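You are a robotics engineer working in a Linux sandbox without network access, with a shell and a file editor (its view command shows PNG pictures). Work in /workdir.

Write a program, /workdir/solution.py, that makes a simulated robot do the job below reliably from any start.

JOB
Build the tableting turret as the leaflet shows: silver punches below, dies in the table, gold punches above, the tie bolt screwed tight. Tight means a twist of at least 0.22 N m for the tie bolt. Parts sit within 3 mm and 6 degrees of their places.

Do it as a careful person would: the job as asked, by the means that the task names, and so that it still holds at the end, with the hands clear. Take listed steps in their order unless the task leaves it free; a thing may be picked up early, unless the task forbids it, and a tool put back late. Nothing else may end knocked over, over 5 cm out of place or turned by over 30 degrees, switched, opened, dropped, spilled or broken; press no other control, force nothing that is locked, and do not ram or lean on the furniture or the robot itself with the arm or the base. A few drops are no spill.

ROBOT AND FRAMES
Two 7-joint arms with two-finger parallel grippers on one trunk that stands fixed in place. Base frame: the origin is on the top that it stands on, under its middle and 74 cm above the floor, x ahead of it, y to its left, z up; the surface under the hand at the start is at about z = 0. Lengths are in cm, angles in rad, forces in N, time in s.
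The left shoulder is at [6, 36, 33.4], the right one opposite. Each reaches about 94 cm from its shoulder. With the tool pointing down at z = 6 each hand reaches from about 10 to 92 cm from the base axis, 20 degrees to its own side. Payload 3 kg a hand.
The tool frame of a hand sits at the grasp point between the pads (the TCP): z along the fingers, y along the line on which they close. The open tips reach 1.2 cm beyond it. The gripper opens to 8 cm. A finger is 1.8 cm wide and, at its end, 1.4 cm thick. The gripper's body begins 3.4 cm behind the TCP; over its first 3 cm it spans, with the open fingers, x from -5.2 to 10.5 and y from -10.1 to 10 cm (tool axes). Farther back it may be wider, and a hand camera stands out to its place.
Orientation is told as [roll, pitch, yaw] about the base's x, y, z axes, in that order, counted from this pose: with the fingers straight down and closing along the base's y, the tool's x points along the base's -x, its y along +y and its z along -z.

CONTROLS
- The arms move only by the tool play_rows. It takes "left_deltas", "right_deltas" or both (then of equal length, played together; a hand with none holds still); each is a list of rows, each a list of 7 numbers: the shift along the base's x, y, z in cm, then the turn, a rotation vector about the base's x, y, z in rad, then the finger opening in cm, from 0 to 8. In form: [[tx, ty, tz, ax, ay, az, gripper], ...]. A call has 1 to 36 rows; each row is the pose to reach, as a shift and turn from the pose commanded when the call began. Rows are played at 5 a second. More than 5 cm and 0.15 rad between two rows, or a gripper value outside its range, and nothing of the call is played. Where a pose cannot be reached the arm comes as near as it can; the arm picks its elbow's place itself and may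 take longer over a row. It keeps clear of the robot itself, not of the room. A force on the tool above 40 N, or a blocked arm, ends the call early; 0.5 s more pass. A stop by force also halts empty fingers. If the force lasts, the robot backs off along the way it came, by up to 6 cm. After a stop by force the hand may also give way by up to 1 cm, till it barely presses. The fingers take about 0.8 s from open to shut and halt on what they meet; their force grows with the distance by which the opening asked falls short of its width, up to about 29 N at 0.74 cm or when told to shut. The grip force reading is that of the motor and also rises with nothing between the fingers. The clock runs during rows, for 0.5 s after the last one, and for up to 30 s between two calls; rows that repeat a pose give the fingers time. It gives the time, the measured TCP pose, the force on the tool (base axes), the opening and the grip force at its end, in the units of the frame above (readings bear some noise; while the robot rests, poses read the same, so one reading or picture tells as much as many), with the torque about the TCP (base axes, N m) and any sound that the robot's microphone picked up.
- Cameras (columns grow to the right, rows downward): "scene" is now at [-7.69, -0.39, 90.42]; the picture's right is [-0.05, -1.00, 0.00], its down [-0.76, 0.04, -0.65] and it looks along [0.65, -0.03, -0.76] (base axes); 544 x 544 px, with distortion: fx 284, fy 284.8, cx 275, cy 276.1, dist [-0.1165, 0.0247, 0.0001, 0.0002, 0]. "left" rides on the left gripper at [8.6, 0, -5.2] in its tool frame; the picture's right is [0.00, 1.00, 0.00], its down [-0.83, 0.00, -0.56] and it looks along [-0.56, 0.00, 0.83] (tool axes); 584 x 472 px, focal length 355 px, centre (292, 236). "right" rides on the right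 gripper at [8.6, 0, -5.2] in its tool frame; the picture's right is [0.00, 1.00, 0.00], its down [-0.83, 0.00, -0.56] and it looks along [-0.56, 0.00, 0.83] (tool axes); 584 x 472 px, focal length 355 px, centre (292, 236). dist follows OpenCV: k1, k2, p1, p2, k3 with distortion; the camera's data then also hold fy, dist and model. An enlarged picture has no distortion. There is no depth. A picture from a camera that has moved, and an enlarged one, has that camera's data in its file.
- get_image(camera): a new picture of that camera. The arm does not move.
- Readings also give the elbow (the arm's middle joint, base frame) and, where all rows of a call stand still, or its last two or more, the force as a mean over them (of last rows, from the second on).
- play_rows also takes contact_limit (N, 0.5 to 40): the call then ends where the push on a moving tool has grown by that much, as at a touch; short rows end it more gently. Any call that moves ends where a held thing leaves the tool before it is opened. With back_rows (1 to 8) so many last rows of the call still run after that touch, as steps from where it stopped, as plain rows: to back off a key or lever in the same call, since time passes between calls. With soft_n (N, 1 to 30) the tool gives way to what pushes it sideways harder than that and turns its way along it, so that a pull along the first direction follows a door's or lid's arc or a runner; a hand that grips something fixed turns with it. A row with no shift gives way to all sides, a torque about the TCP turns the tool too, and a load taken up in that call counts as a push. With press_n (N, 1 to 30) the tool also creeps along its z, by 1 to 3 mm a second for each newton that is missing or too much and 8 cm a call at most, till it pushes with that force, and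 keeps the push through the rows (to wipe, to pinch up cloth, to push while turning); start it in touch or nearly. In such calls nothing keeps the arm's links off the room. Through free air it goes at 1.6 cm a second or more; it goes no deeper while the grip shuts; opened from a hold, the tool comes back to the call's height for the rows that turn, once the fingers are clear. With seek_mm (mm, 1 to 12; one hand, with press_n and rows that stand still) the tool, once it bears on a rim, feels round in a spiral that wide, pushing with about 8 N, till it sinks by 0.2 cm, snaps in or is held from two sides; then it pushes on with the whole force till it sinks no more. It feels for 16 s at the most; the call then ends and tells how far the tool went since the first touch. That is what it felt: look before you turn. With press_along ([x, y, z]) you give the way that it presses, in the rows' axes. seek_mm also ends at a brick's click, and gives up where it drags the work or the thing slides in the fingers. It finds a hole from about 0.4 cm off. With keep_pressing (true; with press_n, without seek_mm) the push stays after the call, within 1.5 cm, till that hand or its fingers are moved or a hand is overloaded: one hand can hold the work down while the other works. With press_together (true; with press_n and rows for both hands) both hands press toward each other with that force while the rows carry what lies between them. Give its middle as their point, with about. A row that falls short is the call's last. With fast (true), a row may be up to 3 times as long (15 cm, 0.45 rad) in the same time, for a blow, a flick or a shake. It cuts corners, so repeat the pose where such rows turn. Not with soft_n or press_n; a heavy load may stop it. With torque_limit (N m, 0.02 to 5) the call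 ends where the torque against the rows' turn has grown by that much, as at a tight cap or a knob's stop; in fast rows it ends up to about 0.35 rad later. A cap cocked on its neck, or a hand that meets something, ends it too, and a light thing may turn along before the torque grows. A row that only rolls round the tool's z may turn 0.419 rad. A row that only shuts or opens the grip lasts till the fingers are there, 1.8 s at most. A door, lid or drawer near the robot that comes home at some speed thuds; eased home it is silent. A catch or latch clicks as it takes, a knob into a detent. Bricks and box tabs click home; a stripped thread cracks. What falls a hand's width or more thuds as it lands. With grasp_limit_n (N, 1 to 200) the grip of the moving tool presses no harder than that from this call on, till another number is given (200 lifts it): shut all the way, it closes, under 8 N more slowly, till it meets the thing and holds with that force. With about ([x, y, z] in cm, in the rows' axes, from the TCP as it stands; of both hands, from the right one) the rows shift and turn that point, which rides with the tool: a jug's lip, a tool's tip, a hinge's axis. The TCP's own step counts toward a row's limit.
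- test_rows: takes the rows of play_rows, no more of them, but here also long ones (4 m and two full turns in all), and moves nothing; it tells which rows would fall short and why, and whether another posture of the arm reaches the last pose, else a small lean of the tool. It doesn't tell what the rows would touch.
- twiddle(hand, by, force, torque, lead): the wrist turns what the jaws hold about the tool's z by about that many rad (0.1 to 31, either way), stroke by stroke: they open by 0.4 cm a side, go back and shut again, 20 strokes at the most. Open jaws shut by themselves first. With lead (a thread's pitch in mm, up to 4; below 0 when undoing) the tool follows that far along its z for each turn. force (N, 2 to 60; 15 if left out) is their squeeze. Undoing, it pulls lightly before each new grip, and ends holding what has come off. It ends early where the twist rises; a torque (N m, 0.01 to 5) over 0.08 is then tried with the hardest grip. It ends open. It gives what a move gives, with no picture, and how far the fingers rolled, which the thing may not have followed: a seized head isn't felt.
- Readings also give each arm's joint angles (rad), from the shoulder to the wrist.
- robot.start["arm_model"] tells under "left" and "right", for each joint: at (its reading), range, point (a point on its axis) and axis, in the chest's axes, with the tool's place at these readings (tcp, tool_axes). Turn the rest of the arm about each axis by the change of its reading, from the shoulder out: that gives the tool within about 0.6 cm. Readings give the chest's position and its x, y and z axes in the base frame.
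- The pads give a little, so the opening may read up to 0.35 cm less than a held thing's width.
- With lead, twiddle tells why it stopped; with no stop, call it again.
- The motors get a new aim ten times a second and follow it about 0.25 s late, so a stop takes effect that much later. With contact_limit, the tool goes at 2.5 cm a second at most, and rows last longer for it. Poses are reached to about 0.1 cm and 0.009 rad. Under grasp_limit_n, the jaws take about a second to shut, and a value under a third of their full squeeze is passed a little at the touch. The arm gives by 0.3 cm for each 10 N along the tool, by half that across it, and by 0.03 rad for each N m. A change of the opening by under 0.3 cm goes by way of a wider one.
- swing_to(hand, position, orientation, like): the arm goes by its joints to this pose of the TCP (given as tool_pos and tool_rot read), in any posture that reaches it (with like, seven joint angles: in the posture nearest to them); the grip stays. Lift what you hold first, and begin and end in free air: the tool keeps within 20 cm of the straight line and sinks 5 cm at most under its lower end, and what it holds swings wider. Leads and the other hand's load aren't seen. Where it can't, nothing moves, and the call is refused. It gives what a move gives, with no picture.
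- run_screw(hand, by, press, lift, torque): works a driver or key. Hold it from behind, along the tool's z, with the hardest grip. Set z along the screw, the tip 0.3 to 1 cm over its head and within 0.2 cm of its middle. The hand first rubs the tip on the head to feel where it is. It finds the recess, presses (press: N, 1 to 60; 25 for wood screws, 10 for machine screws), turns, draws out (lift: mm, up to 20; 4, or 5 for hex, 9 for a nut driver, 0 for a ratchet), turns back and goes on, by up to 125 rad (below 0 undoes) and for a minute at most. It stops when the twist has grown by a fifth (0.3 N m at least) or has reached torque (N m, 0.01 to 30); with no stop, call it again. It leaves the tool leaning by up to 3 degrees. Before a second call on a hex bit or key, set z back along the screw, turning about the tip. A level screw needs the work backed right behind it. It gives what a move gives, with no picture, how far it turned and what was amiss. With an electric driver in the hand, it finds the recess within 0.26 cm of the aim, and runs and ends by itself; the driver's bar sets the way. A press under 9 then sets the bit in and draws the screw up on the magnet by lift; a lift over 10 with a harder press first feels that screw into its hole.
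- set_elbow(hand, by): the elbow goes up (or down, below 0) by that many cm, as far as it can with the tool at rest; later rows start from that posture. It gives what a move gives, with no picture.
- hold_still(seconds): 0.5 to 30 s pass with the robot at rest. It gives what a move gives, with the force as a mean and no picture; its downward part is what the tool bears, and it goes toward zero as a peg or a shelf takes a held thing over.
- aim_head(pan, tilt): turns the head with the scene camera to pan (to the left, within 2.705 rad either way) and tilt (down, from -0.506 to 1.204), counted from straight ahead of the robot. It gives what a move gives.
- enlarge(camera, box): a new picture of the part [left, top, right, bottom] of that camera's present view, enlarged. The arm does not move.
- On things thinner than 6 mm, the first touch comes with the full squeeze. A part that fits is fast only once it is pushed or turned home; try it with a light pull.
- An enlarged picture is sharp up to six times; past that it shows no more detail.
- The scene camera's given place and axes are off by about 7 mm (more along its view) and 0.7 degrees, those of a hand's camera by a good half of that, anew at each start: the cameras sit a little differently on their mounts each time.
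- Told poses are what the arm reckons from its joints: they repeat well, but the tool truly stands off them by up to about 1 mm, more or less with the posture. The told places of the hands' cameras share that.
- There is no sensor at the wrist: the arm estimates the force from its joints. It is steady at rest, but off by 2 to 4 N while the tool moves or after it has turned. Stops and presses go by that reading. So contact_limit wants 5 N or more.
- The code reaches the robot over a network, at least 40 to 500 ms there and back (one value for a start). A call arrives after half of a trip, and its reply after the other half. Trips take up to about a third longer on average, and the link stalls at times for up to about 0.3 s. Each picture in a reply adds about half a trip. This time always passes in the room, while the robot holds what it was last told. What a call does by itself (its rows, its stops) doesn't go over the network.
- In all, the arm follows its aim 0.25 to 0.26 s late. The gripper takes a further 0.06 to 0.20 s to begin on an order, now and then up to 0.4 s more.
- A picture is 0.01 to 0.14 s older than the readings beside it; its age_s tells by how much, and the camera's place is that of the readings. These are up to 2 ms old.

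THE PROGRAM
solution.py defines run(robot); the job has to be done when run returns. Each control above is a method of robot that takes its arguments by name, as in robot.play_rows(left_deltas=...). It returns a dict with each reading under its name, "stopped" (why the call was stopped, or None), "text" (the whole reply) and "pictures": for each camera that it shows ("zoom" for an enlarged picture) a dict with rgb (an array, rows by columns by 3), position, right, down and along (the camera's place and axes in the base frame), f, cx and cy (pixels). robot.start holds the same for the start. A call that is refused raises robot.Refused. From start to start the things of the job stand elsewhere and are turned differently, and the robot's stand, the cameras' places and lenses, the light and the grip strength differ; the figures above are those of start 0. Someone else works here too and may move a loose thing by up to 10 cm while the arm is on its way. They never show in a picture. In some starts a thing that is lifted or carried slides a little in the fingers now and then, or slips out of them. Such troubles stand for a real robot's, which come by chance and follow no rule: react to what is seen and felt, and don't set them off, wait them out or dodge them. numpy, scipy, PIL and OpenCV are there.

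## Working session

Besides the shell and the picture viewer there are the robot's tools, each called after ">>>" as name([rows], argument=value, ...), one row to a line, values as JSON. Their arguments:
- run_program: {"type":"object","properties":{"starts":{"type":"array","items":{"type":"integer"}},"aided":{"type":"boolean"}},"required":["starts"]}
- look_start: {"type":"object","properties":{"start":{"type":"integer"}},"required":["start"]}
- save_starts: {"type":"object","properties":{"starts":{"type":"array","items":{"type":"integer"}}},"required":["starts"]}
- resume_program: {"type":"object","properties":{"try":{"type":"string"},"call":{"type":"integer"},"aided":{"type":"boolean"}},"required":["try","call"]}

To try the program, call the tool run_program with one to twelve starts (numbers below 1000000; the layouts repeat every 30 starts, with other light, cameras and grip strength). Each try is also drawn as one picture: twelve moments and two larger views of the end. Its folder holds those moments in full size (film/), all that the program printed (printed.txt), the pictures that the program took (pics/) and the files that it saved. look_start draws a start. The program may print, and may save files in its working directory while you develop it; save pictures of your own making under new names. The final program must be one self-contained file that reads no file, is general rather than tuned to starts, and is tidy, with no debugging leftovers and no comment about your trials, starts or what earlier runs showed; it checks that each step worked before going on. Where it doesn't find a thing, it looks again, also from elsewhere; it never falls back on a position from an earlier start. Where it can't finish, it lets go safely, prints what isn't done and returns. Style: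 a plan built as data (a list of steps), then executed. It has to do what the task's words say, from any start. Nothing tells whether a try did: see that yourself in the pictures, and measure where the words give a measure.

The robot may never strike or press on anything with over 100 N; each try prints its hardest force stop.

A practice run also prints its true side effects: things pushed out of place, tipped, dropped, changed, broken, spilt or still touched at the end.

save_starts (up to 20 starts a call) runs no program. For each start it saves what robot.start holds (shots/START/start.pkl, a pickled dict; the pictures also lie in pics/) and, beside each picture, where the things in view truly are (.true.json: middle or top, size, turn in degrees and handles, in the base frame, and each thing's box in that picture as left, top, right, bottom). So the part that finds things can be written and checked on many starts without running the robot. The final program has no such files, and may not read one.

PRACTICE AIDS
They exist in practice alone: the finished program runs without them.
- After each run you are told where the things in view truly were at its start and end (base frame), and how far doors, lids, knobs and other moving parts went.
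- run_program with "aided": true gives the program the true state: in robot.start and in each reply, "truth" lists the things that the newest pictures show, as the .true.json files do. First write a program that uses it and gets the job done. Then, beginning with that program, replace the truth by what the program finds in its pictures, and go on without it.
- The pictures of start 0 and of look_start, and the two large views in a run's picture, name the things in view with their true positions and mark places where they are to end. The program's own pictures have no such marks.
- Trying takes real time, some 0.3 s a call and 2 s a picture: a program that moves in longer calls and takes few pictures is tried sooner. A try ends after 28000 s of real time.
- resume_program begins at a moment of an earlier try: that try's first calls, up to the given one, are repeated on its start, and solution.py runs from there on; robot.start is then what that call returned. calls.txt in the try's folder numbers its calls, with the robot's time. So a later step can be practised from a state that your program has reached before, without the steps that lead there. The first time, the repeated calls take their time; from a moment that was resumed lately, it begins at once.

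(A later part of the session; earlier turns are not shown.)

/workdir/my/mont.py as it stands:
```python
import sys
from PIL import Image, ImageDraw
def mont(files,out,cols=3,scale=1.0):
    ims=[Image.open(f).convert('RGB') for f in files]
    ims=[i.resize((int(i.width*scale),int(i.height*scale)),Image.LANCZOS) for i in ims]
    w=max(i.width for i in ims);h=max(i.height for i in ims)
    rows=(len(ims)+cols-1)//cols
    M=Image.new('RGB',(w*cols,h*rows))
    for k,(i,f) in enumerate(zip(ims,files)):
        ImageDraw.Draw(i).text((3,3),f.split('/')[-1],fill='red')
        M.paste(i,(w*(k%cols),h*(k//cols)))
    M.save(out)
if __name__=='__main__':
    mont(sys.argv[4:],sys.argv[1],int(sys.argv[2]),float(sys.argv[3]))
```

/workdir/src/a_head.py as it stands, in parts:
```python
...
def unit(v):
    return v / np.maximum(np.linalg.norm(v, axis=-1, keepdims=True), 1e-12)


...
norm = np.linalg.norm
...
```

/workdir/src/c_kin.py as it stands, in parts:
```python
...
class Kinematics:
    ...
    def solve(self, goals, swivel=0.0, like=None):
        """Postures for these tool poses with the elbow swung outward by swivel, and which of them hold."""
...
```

View /workdir/my/m.png

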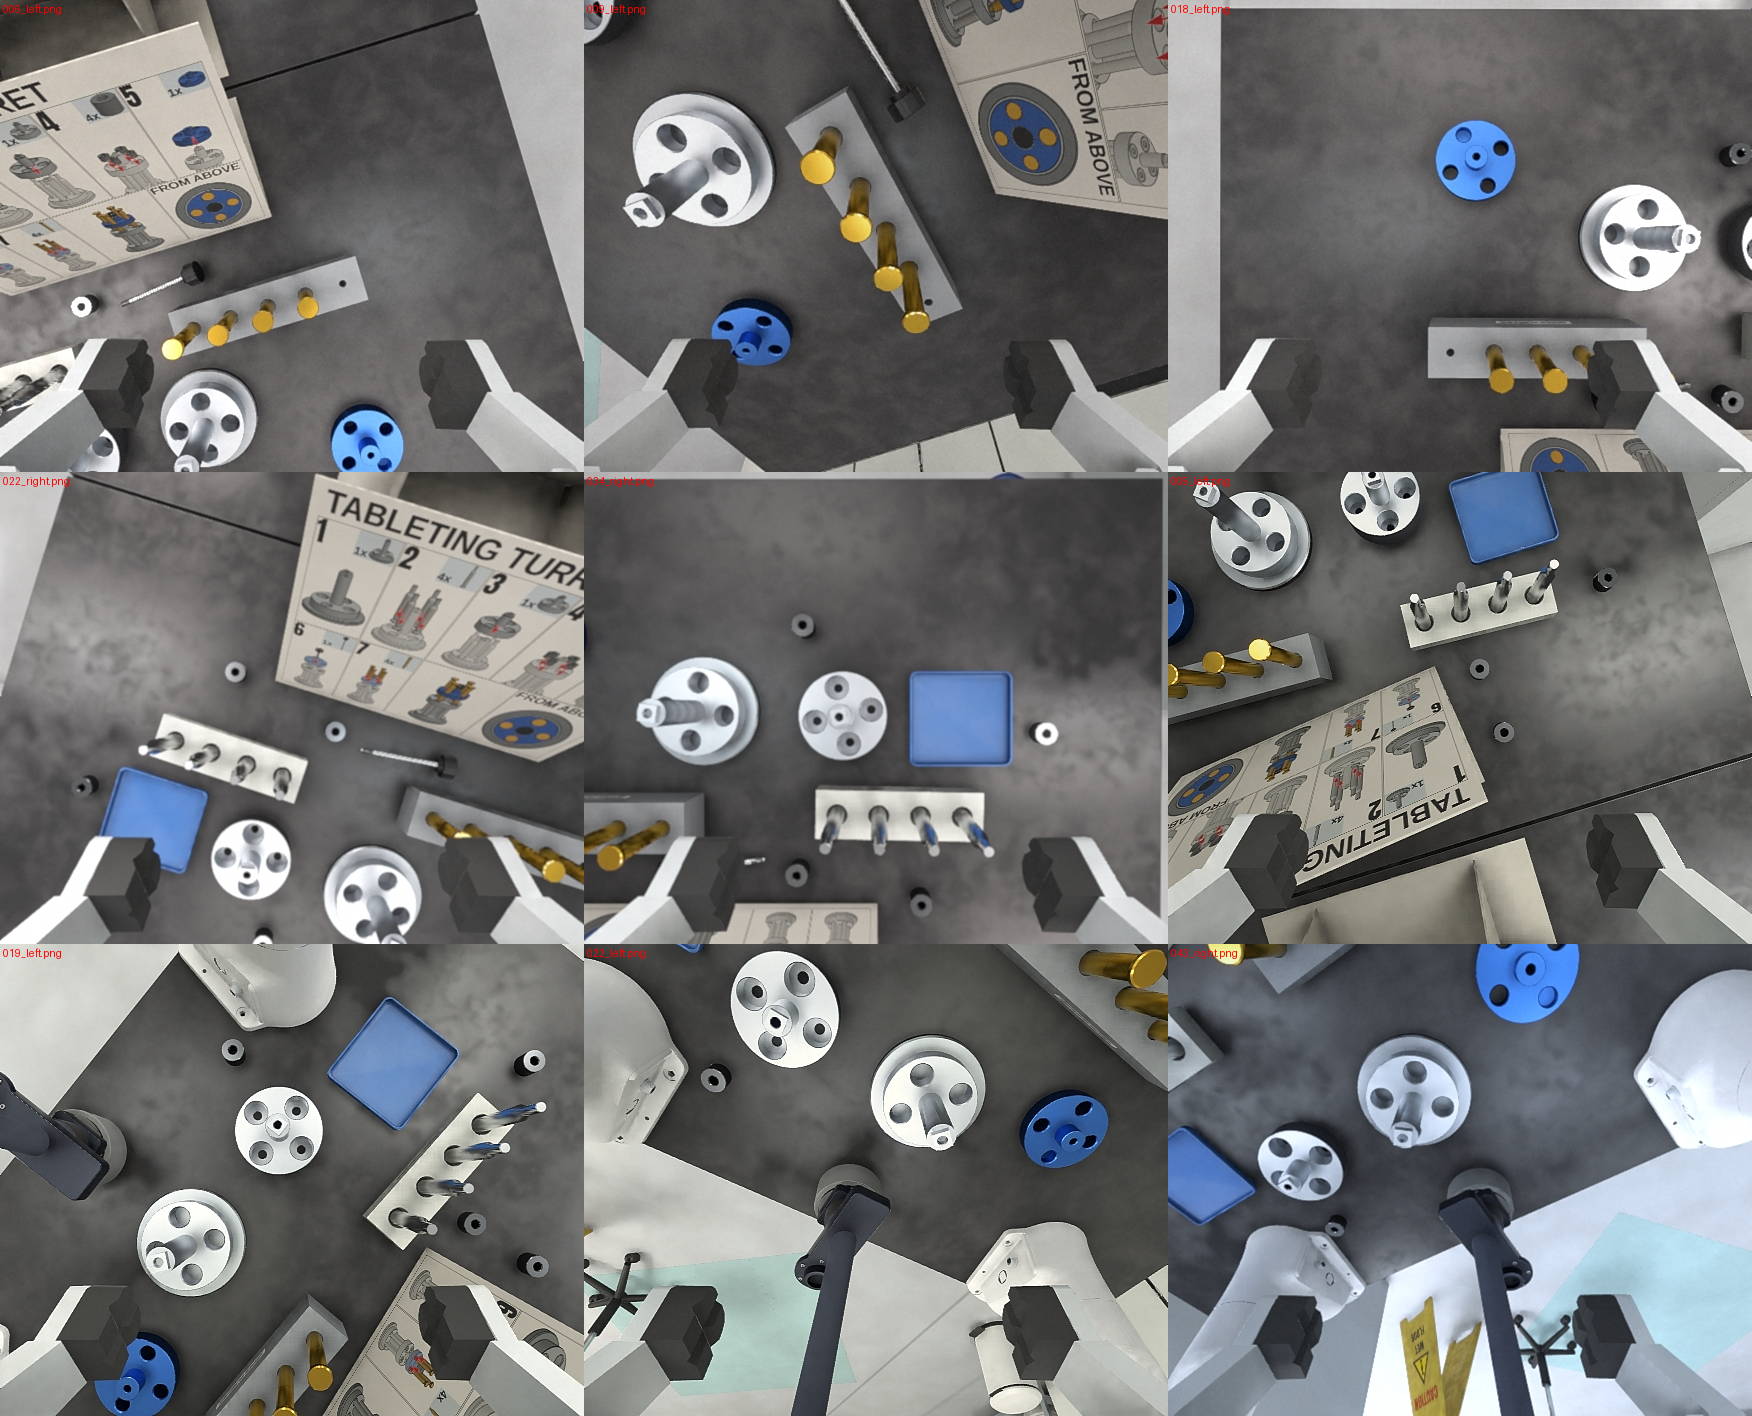

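>>> run_program(starts=[3,4,11,19,24,9], aided=true)

```text
start 3: the program ran to its end; ended at 47 s after 30 calls; force stops 0; side effects: none; picture: runs/008_start3/film.png
truly, at the start (base frame, cm): turret base middle [85.9, -1.0, 6.6], turned 84.0 degrees; die table middle [75.5, -18.6, 3.9], turned 111.0 degrees; punch guide middle [80.8, 20.4, 2.2], turned -91.0 degrees; lower punch middle [55.0, -28.8, 7.5], turned 80.0 degrees; ring die middle [81.3, -37.9, 1.5], turned 148.0 degrees; upper punch middle [65.1, 4.2, 7.5], turned 83.0 degrees; lower punch middle [56.0, -23.3, 7.5], turned 80.0 degrees; ring die middle [78.0, -32.0, 1.5], turned 105.0 degrees; upper punch middle [65.8, 9.7, 7.5], turned 83.0 degrees; lower punch middle [56.9, -17.9, 7.5], turned 80.0 degrees; ring die middle [65.3, -47.6, 1.1], turned 50.0 degrees; upper punch middle [66.4, 15.1, 7.5], turned 83.0 degrees; lower punch middle [57.9, -12.5, 7.5], turned 80.0 degrees; ring die middle [59.0, -35.9, 1.1], turned 103.0 degrees; upper punch middle [67.1, 20.6, 7.5], turned 83.0 degrees; tie bolt middle [58.2, 18.3, 1.2], turned -2.0 degrees
truly, at the end (base frame, cm): turret base middle [85.9, -1.0, 6.6], turned 84.0 degrees; die table middle [75.5, -18.6, 3.9], turned 111.0 degrees; punch guide middle [80.8, 20.4, 2.2], turned -91.0 degrees; lower punch middle [55.0, -28.8, 7.5], turned 80.0 degrees; ring die middle [81.3, -37.9, 1.5], turned 148.0 degrees; upper punch middle [65.1, 4.2, 7.5], turned 83.0 degrees; lower punch middle [56.0, -23.3, 7.5], turned 80.0 degrees; ring die middle [78.0, -32.0, 1.5], turned 105.0 degrees; upper punch middle [65.8, 9.7, 7.5], turned 83.0 degrees; lower punch middle [56.9, -17.9, 7.5], turned 80.0 degrees; ring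 die middle [65.3, -47.6, 1.1], turned 50.0 degrees; upper punch middle [66.4, 15.1, 7.5], turned 83.0 degrees; lower punch middle [57.9, -12.5, 7.5], turned 80.0 degrees; ring die middle [59.0, -35.9, 1.1], turned 103.0 degrees; upper punch middle [67.1, 20.6, 7.5], turned 83.0 degrees; tie bolt middle [58.2, 18.3, 1.2], turned -2.0 degrees

start 4: the program ran to its end; ended at 51 s after 30 calls; force stops 0; side effects: none; picture: runs/008_start4/film.png
truly, at the start (base frame, cm): turret base middle [74.5, -3.0, 6.6], turned 90.0 degrees; die table middle [89.9, -5.3, 3.9], turned 88.0 degrees; punch guide middle [86.2, 12.1, 2.2], turned -3.0 degrees; lower punch middle [60.7, -32.6, 7.5], turned 89.0 degrees; ring die middle [93.2, -27.1, 1.1], turned -177.0 degrees; upper punch middle [60.8, 4.2, 7.5], turned 87.0 degrees; lower punch middle [60.8, -27.1, 7.5], turned 89.0 degrees; ring die middle [81.3, -15.0, 1.1], turned 111.0 degrees; upper punch middle [61.1, 9.7, 7.5], turned 87.0 degrees; lower punch middle [61.0, -21.6, 7.5], turned 89.0 degrees; ring die middle [92.4, -21.4, 1.1], turned 175.0 degrees; upper punch middle [61.4, 15.2, 7.5], turned 87.0 degrees; lower punch middle [61.1, -16.2, 7.5], turned 89.0 degrees; ring die middle [69.8, -38.7, 1.5], turned -58.0 degrees; upper punch middle [61.7, 20.7, 7.5], turned 87.0 degrees; tie bolt middle [52.4, 15.6, 1.2], turned 32.0 degrees
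truly, at the end (base frame, cm): turret base middle [74.5, -3.0, 6.6], turned 90.0 degrees; die table middle [89.9, -5.3, 3.9], turned 88.0 degrees; punch guide middle [86.2, 12.1, 2.2], turned -3.0 degrees; lower punch middle [60.7, -32.6, 7.5], turned 89.0 degrees; ring die middle [93.2, -27.1, 1.1], turned -177.0 degrees; upper punch middle [60.8, 4.2, 7.5], turned 87.0 degrees; lower punch middle [60.8, -27.1, 7.5], turned 89.0 degrees; ring die middle [81.3, -15.0, 1.1], turned 111.0 degrees; upper punch middle [61.1, 9.7, 7.5], turned 87.0 degrees; lower punch middle [61.0, -21.6, 7.5], turned 89.0 degrees; ring die middle [92.4, -21.4, 1.1], turned 175.0 degrees; upper punch middle [61.4, 15.2, 7.5], turned 87.0 degrees; lower punch middle [61.1, -16.2, 7.5], turned 89.0 degrees; ring die middle [69.8, -38.7, 1.5], turned -58.0 degrees; upper punch middle [61.7, 20.7, 7.5], turned 87.0 degrees; tie bolt middle [52.4, 15.6, 1.2], turned 32.0 degrees

start 11: the program ran to its end; ended at 46 s after 30 calls; force stops 0; side effects: none; picture: runs/008_start11/film.png
truly, at the start (base frame, cm): turret base middle [81.9, 5.0, 6.6], turned -86.0 degrees; die table middle [72.6, -14.7, 3.9], turned -95.0 degrees; punch guide middle [84.7, 24.6, 2.2], turned -70.0 degrees; lower punch middle [57.9, -28.8, 7.5], turned 101.0 degrees; ring die middle [58.4, -37.3, 1.1], turned 71.0 degrees; upper punch middle [61.4, 5.9, 7.5], turned 87.0 degrees; lower punch middle [56.9, -23.4, 7.5], turned 101.0 degrees; ring die middle [69.5, -24.9, 1.1], turned 153.0 degrees; upper punch middle [61.7, 11.4, 7.5], turned 87.0 degrees; lower punch middle [55.8, -18.0, 7.5], turned 101.0 degrees; ring die middle [63.6, -49.1, 1.1], turned -102.0 degrees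; upper punch middle [62.0, 16.8, 7.5], turned 87.0 degrees; lower punch middle [54.8, -12.6, 7.5], turned 101.0 degrees; ring die middle [88.3, -6.4, 1.1], turned -90.0 degrees; upper punch middle [62.3, 22.3, 7.5], turned 87.0 degrees; tie bolt middle [49.7, 27.4, 1.2], turned 154.0 degrees
truly, at the end (base frame, cm): turret base middle [81.9, 5.0, 6.6], turned -86.0 degrees; die table middle [72.6, -14.7, 3.9], turned -95.0 degrees; punch guide middle [84.7, 24.6, 2.2], turned -70.0 degrees; lower punch middle [57.9, -28.8, 7.5], turned 101.0 degrees; ring die middle [58.4, -37.3, 1.1], turned 71.0 degrees; upper punch middle [61.4, 5.9, 7.5], turned 87.0 degrees; lower punch middle [56.9, -23.4, 7.5], turned 101.0 degrees; ring die middle [69.5, -24.9, 1.1], turned 153.0 degrees; upper punch middle [61.7, 11.4, 7.5], turned 87.0 degrees; lower punch middle [55.8, -18.0, 7.5], turned 101.0 degrees; ring die middle [63.6, -49.1, 1.1], turned -102.0 degrees; upper punch middle [62.0, 16.8, 7.5], turned 87.0 degrees; lower punch middle [54.8, -12.6, 7.5], turned 101.0 degrees; ring die middle [88.3, -6.4, 1.1], turned -90.0 degrees; upper punch middle [62.3, 22.3, 7.5], turned 87.0 degrees; tie bolt middle [49.7, 27.4, 1.2], turned 154.0 degrees

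start 19: the program ran to its end; ended at 68 s after 36 calls; force stops 0; side effects: none; picture: runs/008_start19/film.png
truly, at the start (base frame, cm): turret base middle [25.9, 4.8, 6.6], turned -91.0 degrees; die table middle [18.6, 20.1, 3.9], turned 2.0 degrees; punch guide middle [17.6, -16.1, 2.2], turned 43.0 degrees; lower punch middle [42.9, 22.0, 7.5], turned -90.0 degrees; ring die middle [38.3, 36.7, 1.1], turned 8.0 degrees; upper punch middle [33.5, -9.3, 7.5], turned -79.0 degrees; lower punch middle [42.9, 16.5, 7.5], turned -90.0 degrees; ring die middle [26.4, 33.3, 1.5], turned 78.0 degrees; upper punch middle [34.5, -14.7, 7.5], turned -79.0 degrees; lower punch middle [42.9, 11.0, 7.5], turned -90.0 degrees; ring die middle [4.4, 19.9, 1.1], turned -13.0 degrees; upper punch middle [35.6, -20.1, 7.5], turned -79.0 degrees; lower punch middle [42.9, 5.5, 7.5], turned -90.0 degrees; ring die middle [46.6, 37.4, 1.1], turned 19.0 degrees; upper punch middle [36.6, -25.5, 7.5], turned -79.0 degrees; tie bolt middle [46.6, -25.4, 1.2], turned 12.0 degrees
truly, at the end (base frame, cm): turret base middle [25.9, 4.8, 6.6], turned -91.0 degrees; die table middle [18.6, 20.1, 3.9], turned 2.0 degrees; punch guide middle [17.6, -16.1, 2.2], turned 43.0 degrees; lower punch middle [42.9, 22.0, 7.5], turned -90.0 degrees; ring die middle [38.3, 36.7, 1.1], turned 8.0 degrees; upper punch middle [33.5, -9.3, 7.5], turned -79.0 degrees; lower punch middle [42.9, 16.5, 7.5], turned -90.0 degrees; ring die middle [26.4, 33.3, 1.5], turned 78.0 degrees; upper punch middle [34.5, -14.7, 7.5], turned -79.0 degrees; lower punch middle [42.9, 11.0, 7.5], turned -90.0 degrees; ring die middle [4.4, 19.9, 1.1], turned -13.0 degrees; upper punch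 middle [35.6, -20.1, 7.5], turned -79.0 degrees; lower punch middle [42.9, 5.5, 7.5], turned -90.0 degrees; ring die middle [46.6, 37.4, 1.1], turned 19.0 degrees; upper punch middle [36.6, -25.5, 7.5], turned -79.0 degrees; tie bolt middle [46.6, -25.4, 1.2], turned 12.0 degrees

start 24: the program ran to its end; ended at 62 s after 36 calls; force stops 0; side effects: none; picture: runs/008_start24/film.png
truly, at the start (base frame, cm): turret base middle [24.7, 2.8, 6.6], turned -95.0 degrees; die table middle [22.1, 20.3, 3.9], turned 4.0 degrees; punch guide middle [23.8, -17.7, 2.2], turned 168.0 degrees; lower punch middle [40.4, 28.3, 7.5], turned -75.0 degrees; upper punch middle [39.0, -3.0, 7.5], turned -90.0 degrees; lower punch middle [41.8, 23.0, 7.5], turned -75.0 degrees; ring die middle [35.4, 46.3, 1.1], turned 170.0 degrees; upper punch middle [39.0, -8.5, 7.5], turned -90.0 degrees; lower punch middle [43.3, 17.7, 7.5], turned -75.0 degrees; ring die middle [39.2, 35.8, 1.1], turned -52.0 degrees; upper punch middle [39.0, -14.0, 7.5], turned -90.0 degrees; lower punch middle [44.7, 12.3, 7.5], turned -75.0 degrees; ring die middle [7.0, 7.5, 1.1], turned 104.0 degrees; upper punch middle [39.0, -19.5, 7.5], turned -90.0 degrees; tie bolt middle [46.6, -26.8, 1.2], turned 79.0 degrees; turret leaflet middle [60.9, 3.0, 13.3], turned -90.0 degrees
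truly, at the end (base frame, cm): turret base middle [24.7, 2.8, 6.6], turned -95.0 degrees; die table middle [22.1, 20.3, 3.9], turned 4.0 degrees; punch guide middle [23.8, -17.7, 2.2], turned 168.0 degrees; lower punch middle [40.4, 28.3, 7.5], turned -75.0 degrees; upper punch middle [39.0, -3.0, 7.5], turned -90.0 degrees; lower punch middle [41.8, 23.0, 7.5], turned -75.0 degrees; ring die middle [35.4, 46.3, 1.1], turned 170.0 degrees; upper punch middle [39.0, -8.5, 7.5], turned -90.0 degrees; lower punch middle [43.3, 17.7, 7.5], turned -75.0 degrees; ring die middle [39.2, 35.8, 1.1], turned -52.0 degrees; upper punch middle [39.0, -14.0, 7.5], turned -90.0 degrees; lower punch middle [44.7, 12.3, 7.5], turned -75.0 degrees; ring die middle [7.0, 7.5, 1.1], turned 104.0 degrees; upper punch middle [39.0, -19.5, 7.5], turned -90.0 degrees; tie bolt middle [46.6, -26.8, 1.2], turned 79.0 degrees; grey punch block middle [39.0, -14.0, 2.7], turned -90.0 degrees

start 9: the program ran to its end; ended at 47 s after 30 calls; force stops 0; side effects: none; picture: runs/008_start9/film.png
truly, at the start (base frame, cm): turret base middle [82.5, -1.5, 6.6], turned -18.0 degrees; die table middle [75.5, -19.5, 3.9], turned 99.0 degrees; punch guide middle [78.8, 23.2, 2.2], turned 110.0 degrees; lower punch middle [54.6, -25.6, 7.5], turned 66.0 degrees; ring die middle [54.9, -35.4, 1.1], turned 27.0 degrees; upper punch middle [58.1, -1.7, 7.5], turned 86.0 degrees; lower punch middle [56.8, -20.6, 7.5], turned 66.0 degrees; ring die middle [77.3, -37.8, 1.5], turned 64.0 degrees; upper punch middle [58.6, 3.8, 7.5], turned 86.0 degrees; lower punch middle [59.1, -15.6, 7.5], turned 66.0 degrees; ring die middle [60.6, -41.0, 1.1], turned 72.0 degrees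; upper punch middle [59.0, 9.2, 7.5], turned 86.0 degrees; lower punch middle [61.4, -10.6, 7.5], turned 66.0 degrees; ring die middle [88.0, -25.6, 1.1], turned 24.0 degrees; upper punch middle [59.4, 14.7, 7.5], turned 86.0 degrees; tie bolt middle [68.1, 40.1, 1.2], turned 77.0 degrees
truly, at the end (base frame, cm): turret base middle [82.5, -1.5, 6.6], turned -18.0 degrees; die table middle [75.5, -19.5, 3.9], turned 99.0 degrees; punch guide middle [78.8, 23.2, 2.2], turned 110.0 degrees; lower punch middle [54.6, -25.6, 7.5], turned 66.0 degrees; ring die middle [54.9, -35.4, 1.1], turned 27.0 degrees; upper punch middle [58.1, -1.7, 7.5], turned 86.0 degrees; lower punch middle [56.8, -20.6, 7.5], turned 66.0 degrees; ring die middle [77.3, -37.8, 1.5], turned 64.0 degrees; upper punch middle [58.6, 3.8, 7.5], turned 86.0 degrees; lower punch middle [59.1, -15.6, 7.5], turned 66.0 degrees; ring die middle [60.6, -41.0, 1.1], turned 72.0 degrees; upper punch middle [59.0, 9.2, 7.5], turned 86.0 degrees; lower punch middle [61.4, -10.6, 7.5], turned 66.0 degrees; ring die middle [88.0, -25.6, 1.1], turned 24.0 degrees; upper punch middle [59.4, 14.7, 7.5], turned 86.0 degrees; tie bolt middle [68.1, 40.1, 1.2], turned 77.0 degrees
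```

```bash
cd /workdir; cat > my/t2.py <<'E'
exec(open('src/a_head.py').read())
import pickle
L=pickle.load(open('runs/007_start8/log.pkl','rb'))['log']
def ray(e,u,v):
    p=e['pic'];return p['position'],unit(p['right']*(u-p['cx'])/p['f']+p['down']*(v-p['cy'])/p['f']+p['along'])
def at(e,u,v,z):
    o,d=ray(e,u,v);return (o+d*(z-o[2])/d[2]).round(2)
print([(i,e['tag'],e['cam']) for i,e in enumerate(L)])
a=L[1];b=L[7];c=L[12]
print('leaflet',at(a,271,216,0),at(a,200,22,26.4),at(b,275,680-472,0),at(b,316,475-472,26.4))
print('upper',[at(a,*p,5.4) for p in((355,256),(368,298),(169,312),(342,283))])
for z in (2.6,3.2):print('lower',[at(c,u-584,v-472,z) for u,v in((816,790),(984,794),(983,843),(815,839))])
print('tray',[at(c,u-584,v-472,1) for u,v in((910,672),(1012,672),(1012,766))])
L=pickle.load(open('runs/007_start14/log.pkl','rb'))['log']
def tri(*rs):
    A=sum(np.eye(3)-np.outer(d,d) for o,d in rs);return np.linalg.solve(A,sum((np.eye(3)-np.outer(d,d))@o for o,d in rs)).round(1)
print([(i,e['tag'],e['cam']) for i,e in enumerate(L)])
print('pole',tri(ray(L[6],108,1162-944),ray(L[7],852-584,1184-944),ray(L[14],1445-1168,1200-944)),tri(ray(L[6],80,1200-944),ray(L[7],890-584,1200-944),ray(L[14],1478-1168,1188-944)))
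print(at(L[6],128,1150-944,0),at(L[6],247,1029-944,1),at(L[7],688-584,1072-944,1))
print('table edges',at(c,1163-584,100,0),at(c,300,8,0),at(L[6],100,1050-944,0))
L=pickle.load(open('runs/005_start1/log.pkl','rb'))
e=[e for e in L if e['tag']=='bolt'][0]
P=[at(e,u-1168,v-472,z) for u,v,z in((1381,507,.4),(1398,560,.6),(1495,830,1.6),(1502,848,1.65),(1522,905,1.85))]
print(P,[norm(p-P[0]).round(2) for p in P])
E
python3 my/t2.py; python3 my/mont.py my/m.png 3 1 $(ls runs/008_start24/pics/*.png | grep -v 000_ | sed -n '1p;2p;3p;9p;10p;12p')
```

```text
[(0, 'scene', 'scene'), (1, 'mid', 'left'), (2, 'cal', 'left'), (3, 'cal', 'left'), (4, 'cal', 'left'), (5, 'cal', 'left'), (6, 'zone', 'left'), (7, 'mid', 'right'), (8, 'cal', 'right'), (9, 'cal', 'right'), (10, 'cal', 'right'), (11, 'cal', 'right'), (12, 'zone', 'right')]
leaflet [48.38 17.71  0.  ] [33.58 17.99 26.4 ] [ 48.84 -23.91   0.  ] [ 33.67 -23.75  26.4 ]
upper [array([57.52, 27.49,  5.4 ]), array([63.66, 27.5 ,  5.4 ]), array([57.33,  0.36,  5.4 ]), array([60.59, 24.64,  5.4 ])]
lower [array([ 64.81, -16.17,   2.6 ]), array([ 64.29, -38.58,   2.6 ]), array([ 57.74, -38.46,   2.6 ]), array([ 58.27, -16.04,   2.6 ])]
lower [array([ 64.95, -16.27,   3.2 ]), array([ 64.43, -38.4 ,   3.2 ]), array([ 57.97, -38.28,   3.2 ]), array([ 58.49, -16.14,   3.2 ])]
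tray [array([ 80.71, -28.84,   1.  ]), array([ 80.73, -42.91,   1.  ]), array([ 67.76, -42.93,   1.  ])]
[(0, 'scene', 'scene'), (1, 'mid', 'left'), (2, 'cal', 'left'), (3, 'cal', 'left'), (4, 'cal', 'left'), (5, 'cal', 'left'), (6, 'zone', 'left'), (7, 'pole', 'left'), (8, 'mid', 'right'), (9, 'cal', 'right'), (10, 'cal', 'right'), (11, 'cal', 'right'), (12, 'cal', 'right'), (13, 'zone', 'right'), (14, 'pole', 'right')]
pole [5.9 2.5 7.8] [ 6.6 -2.6  9. ]
[3.59 2.94 0.  ] [ 6.45 26.38  1.  ] [ 5.94 26.57  1.  ]
table edges [ 94.9  -64.51   0.  ] [107.75 -25.26   0.  ] [-8.18 11.49  0.  ]
[array([ 24.63, -43.54,   0.4 ]), array([ 26.43, -42.96,   0.6 ]), array([ 35.52, -39.66,   1.6 ]), array([ 36.13, -39.43,   1.65]), array([ 38.03, -38.75,   1.85])] [np.float64(0.0), np.float64(1.9), np.float64(11.62), np.float64(12.28), np.float64(14.3)]
```

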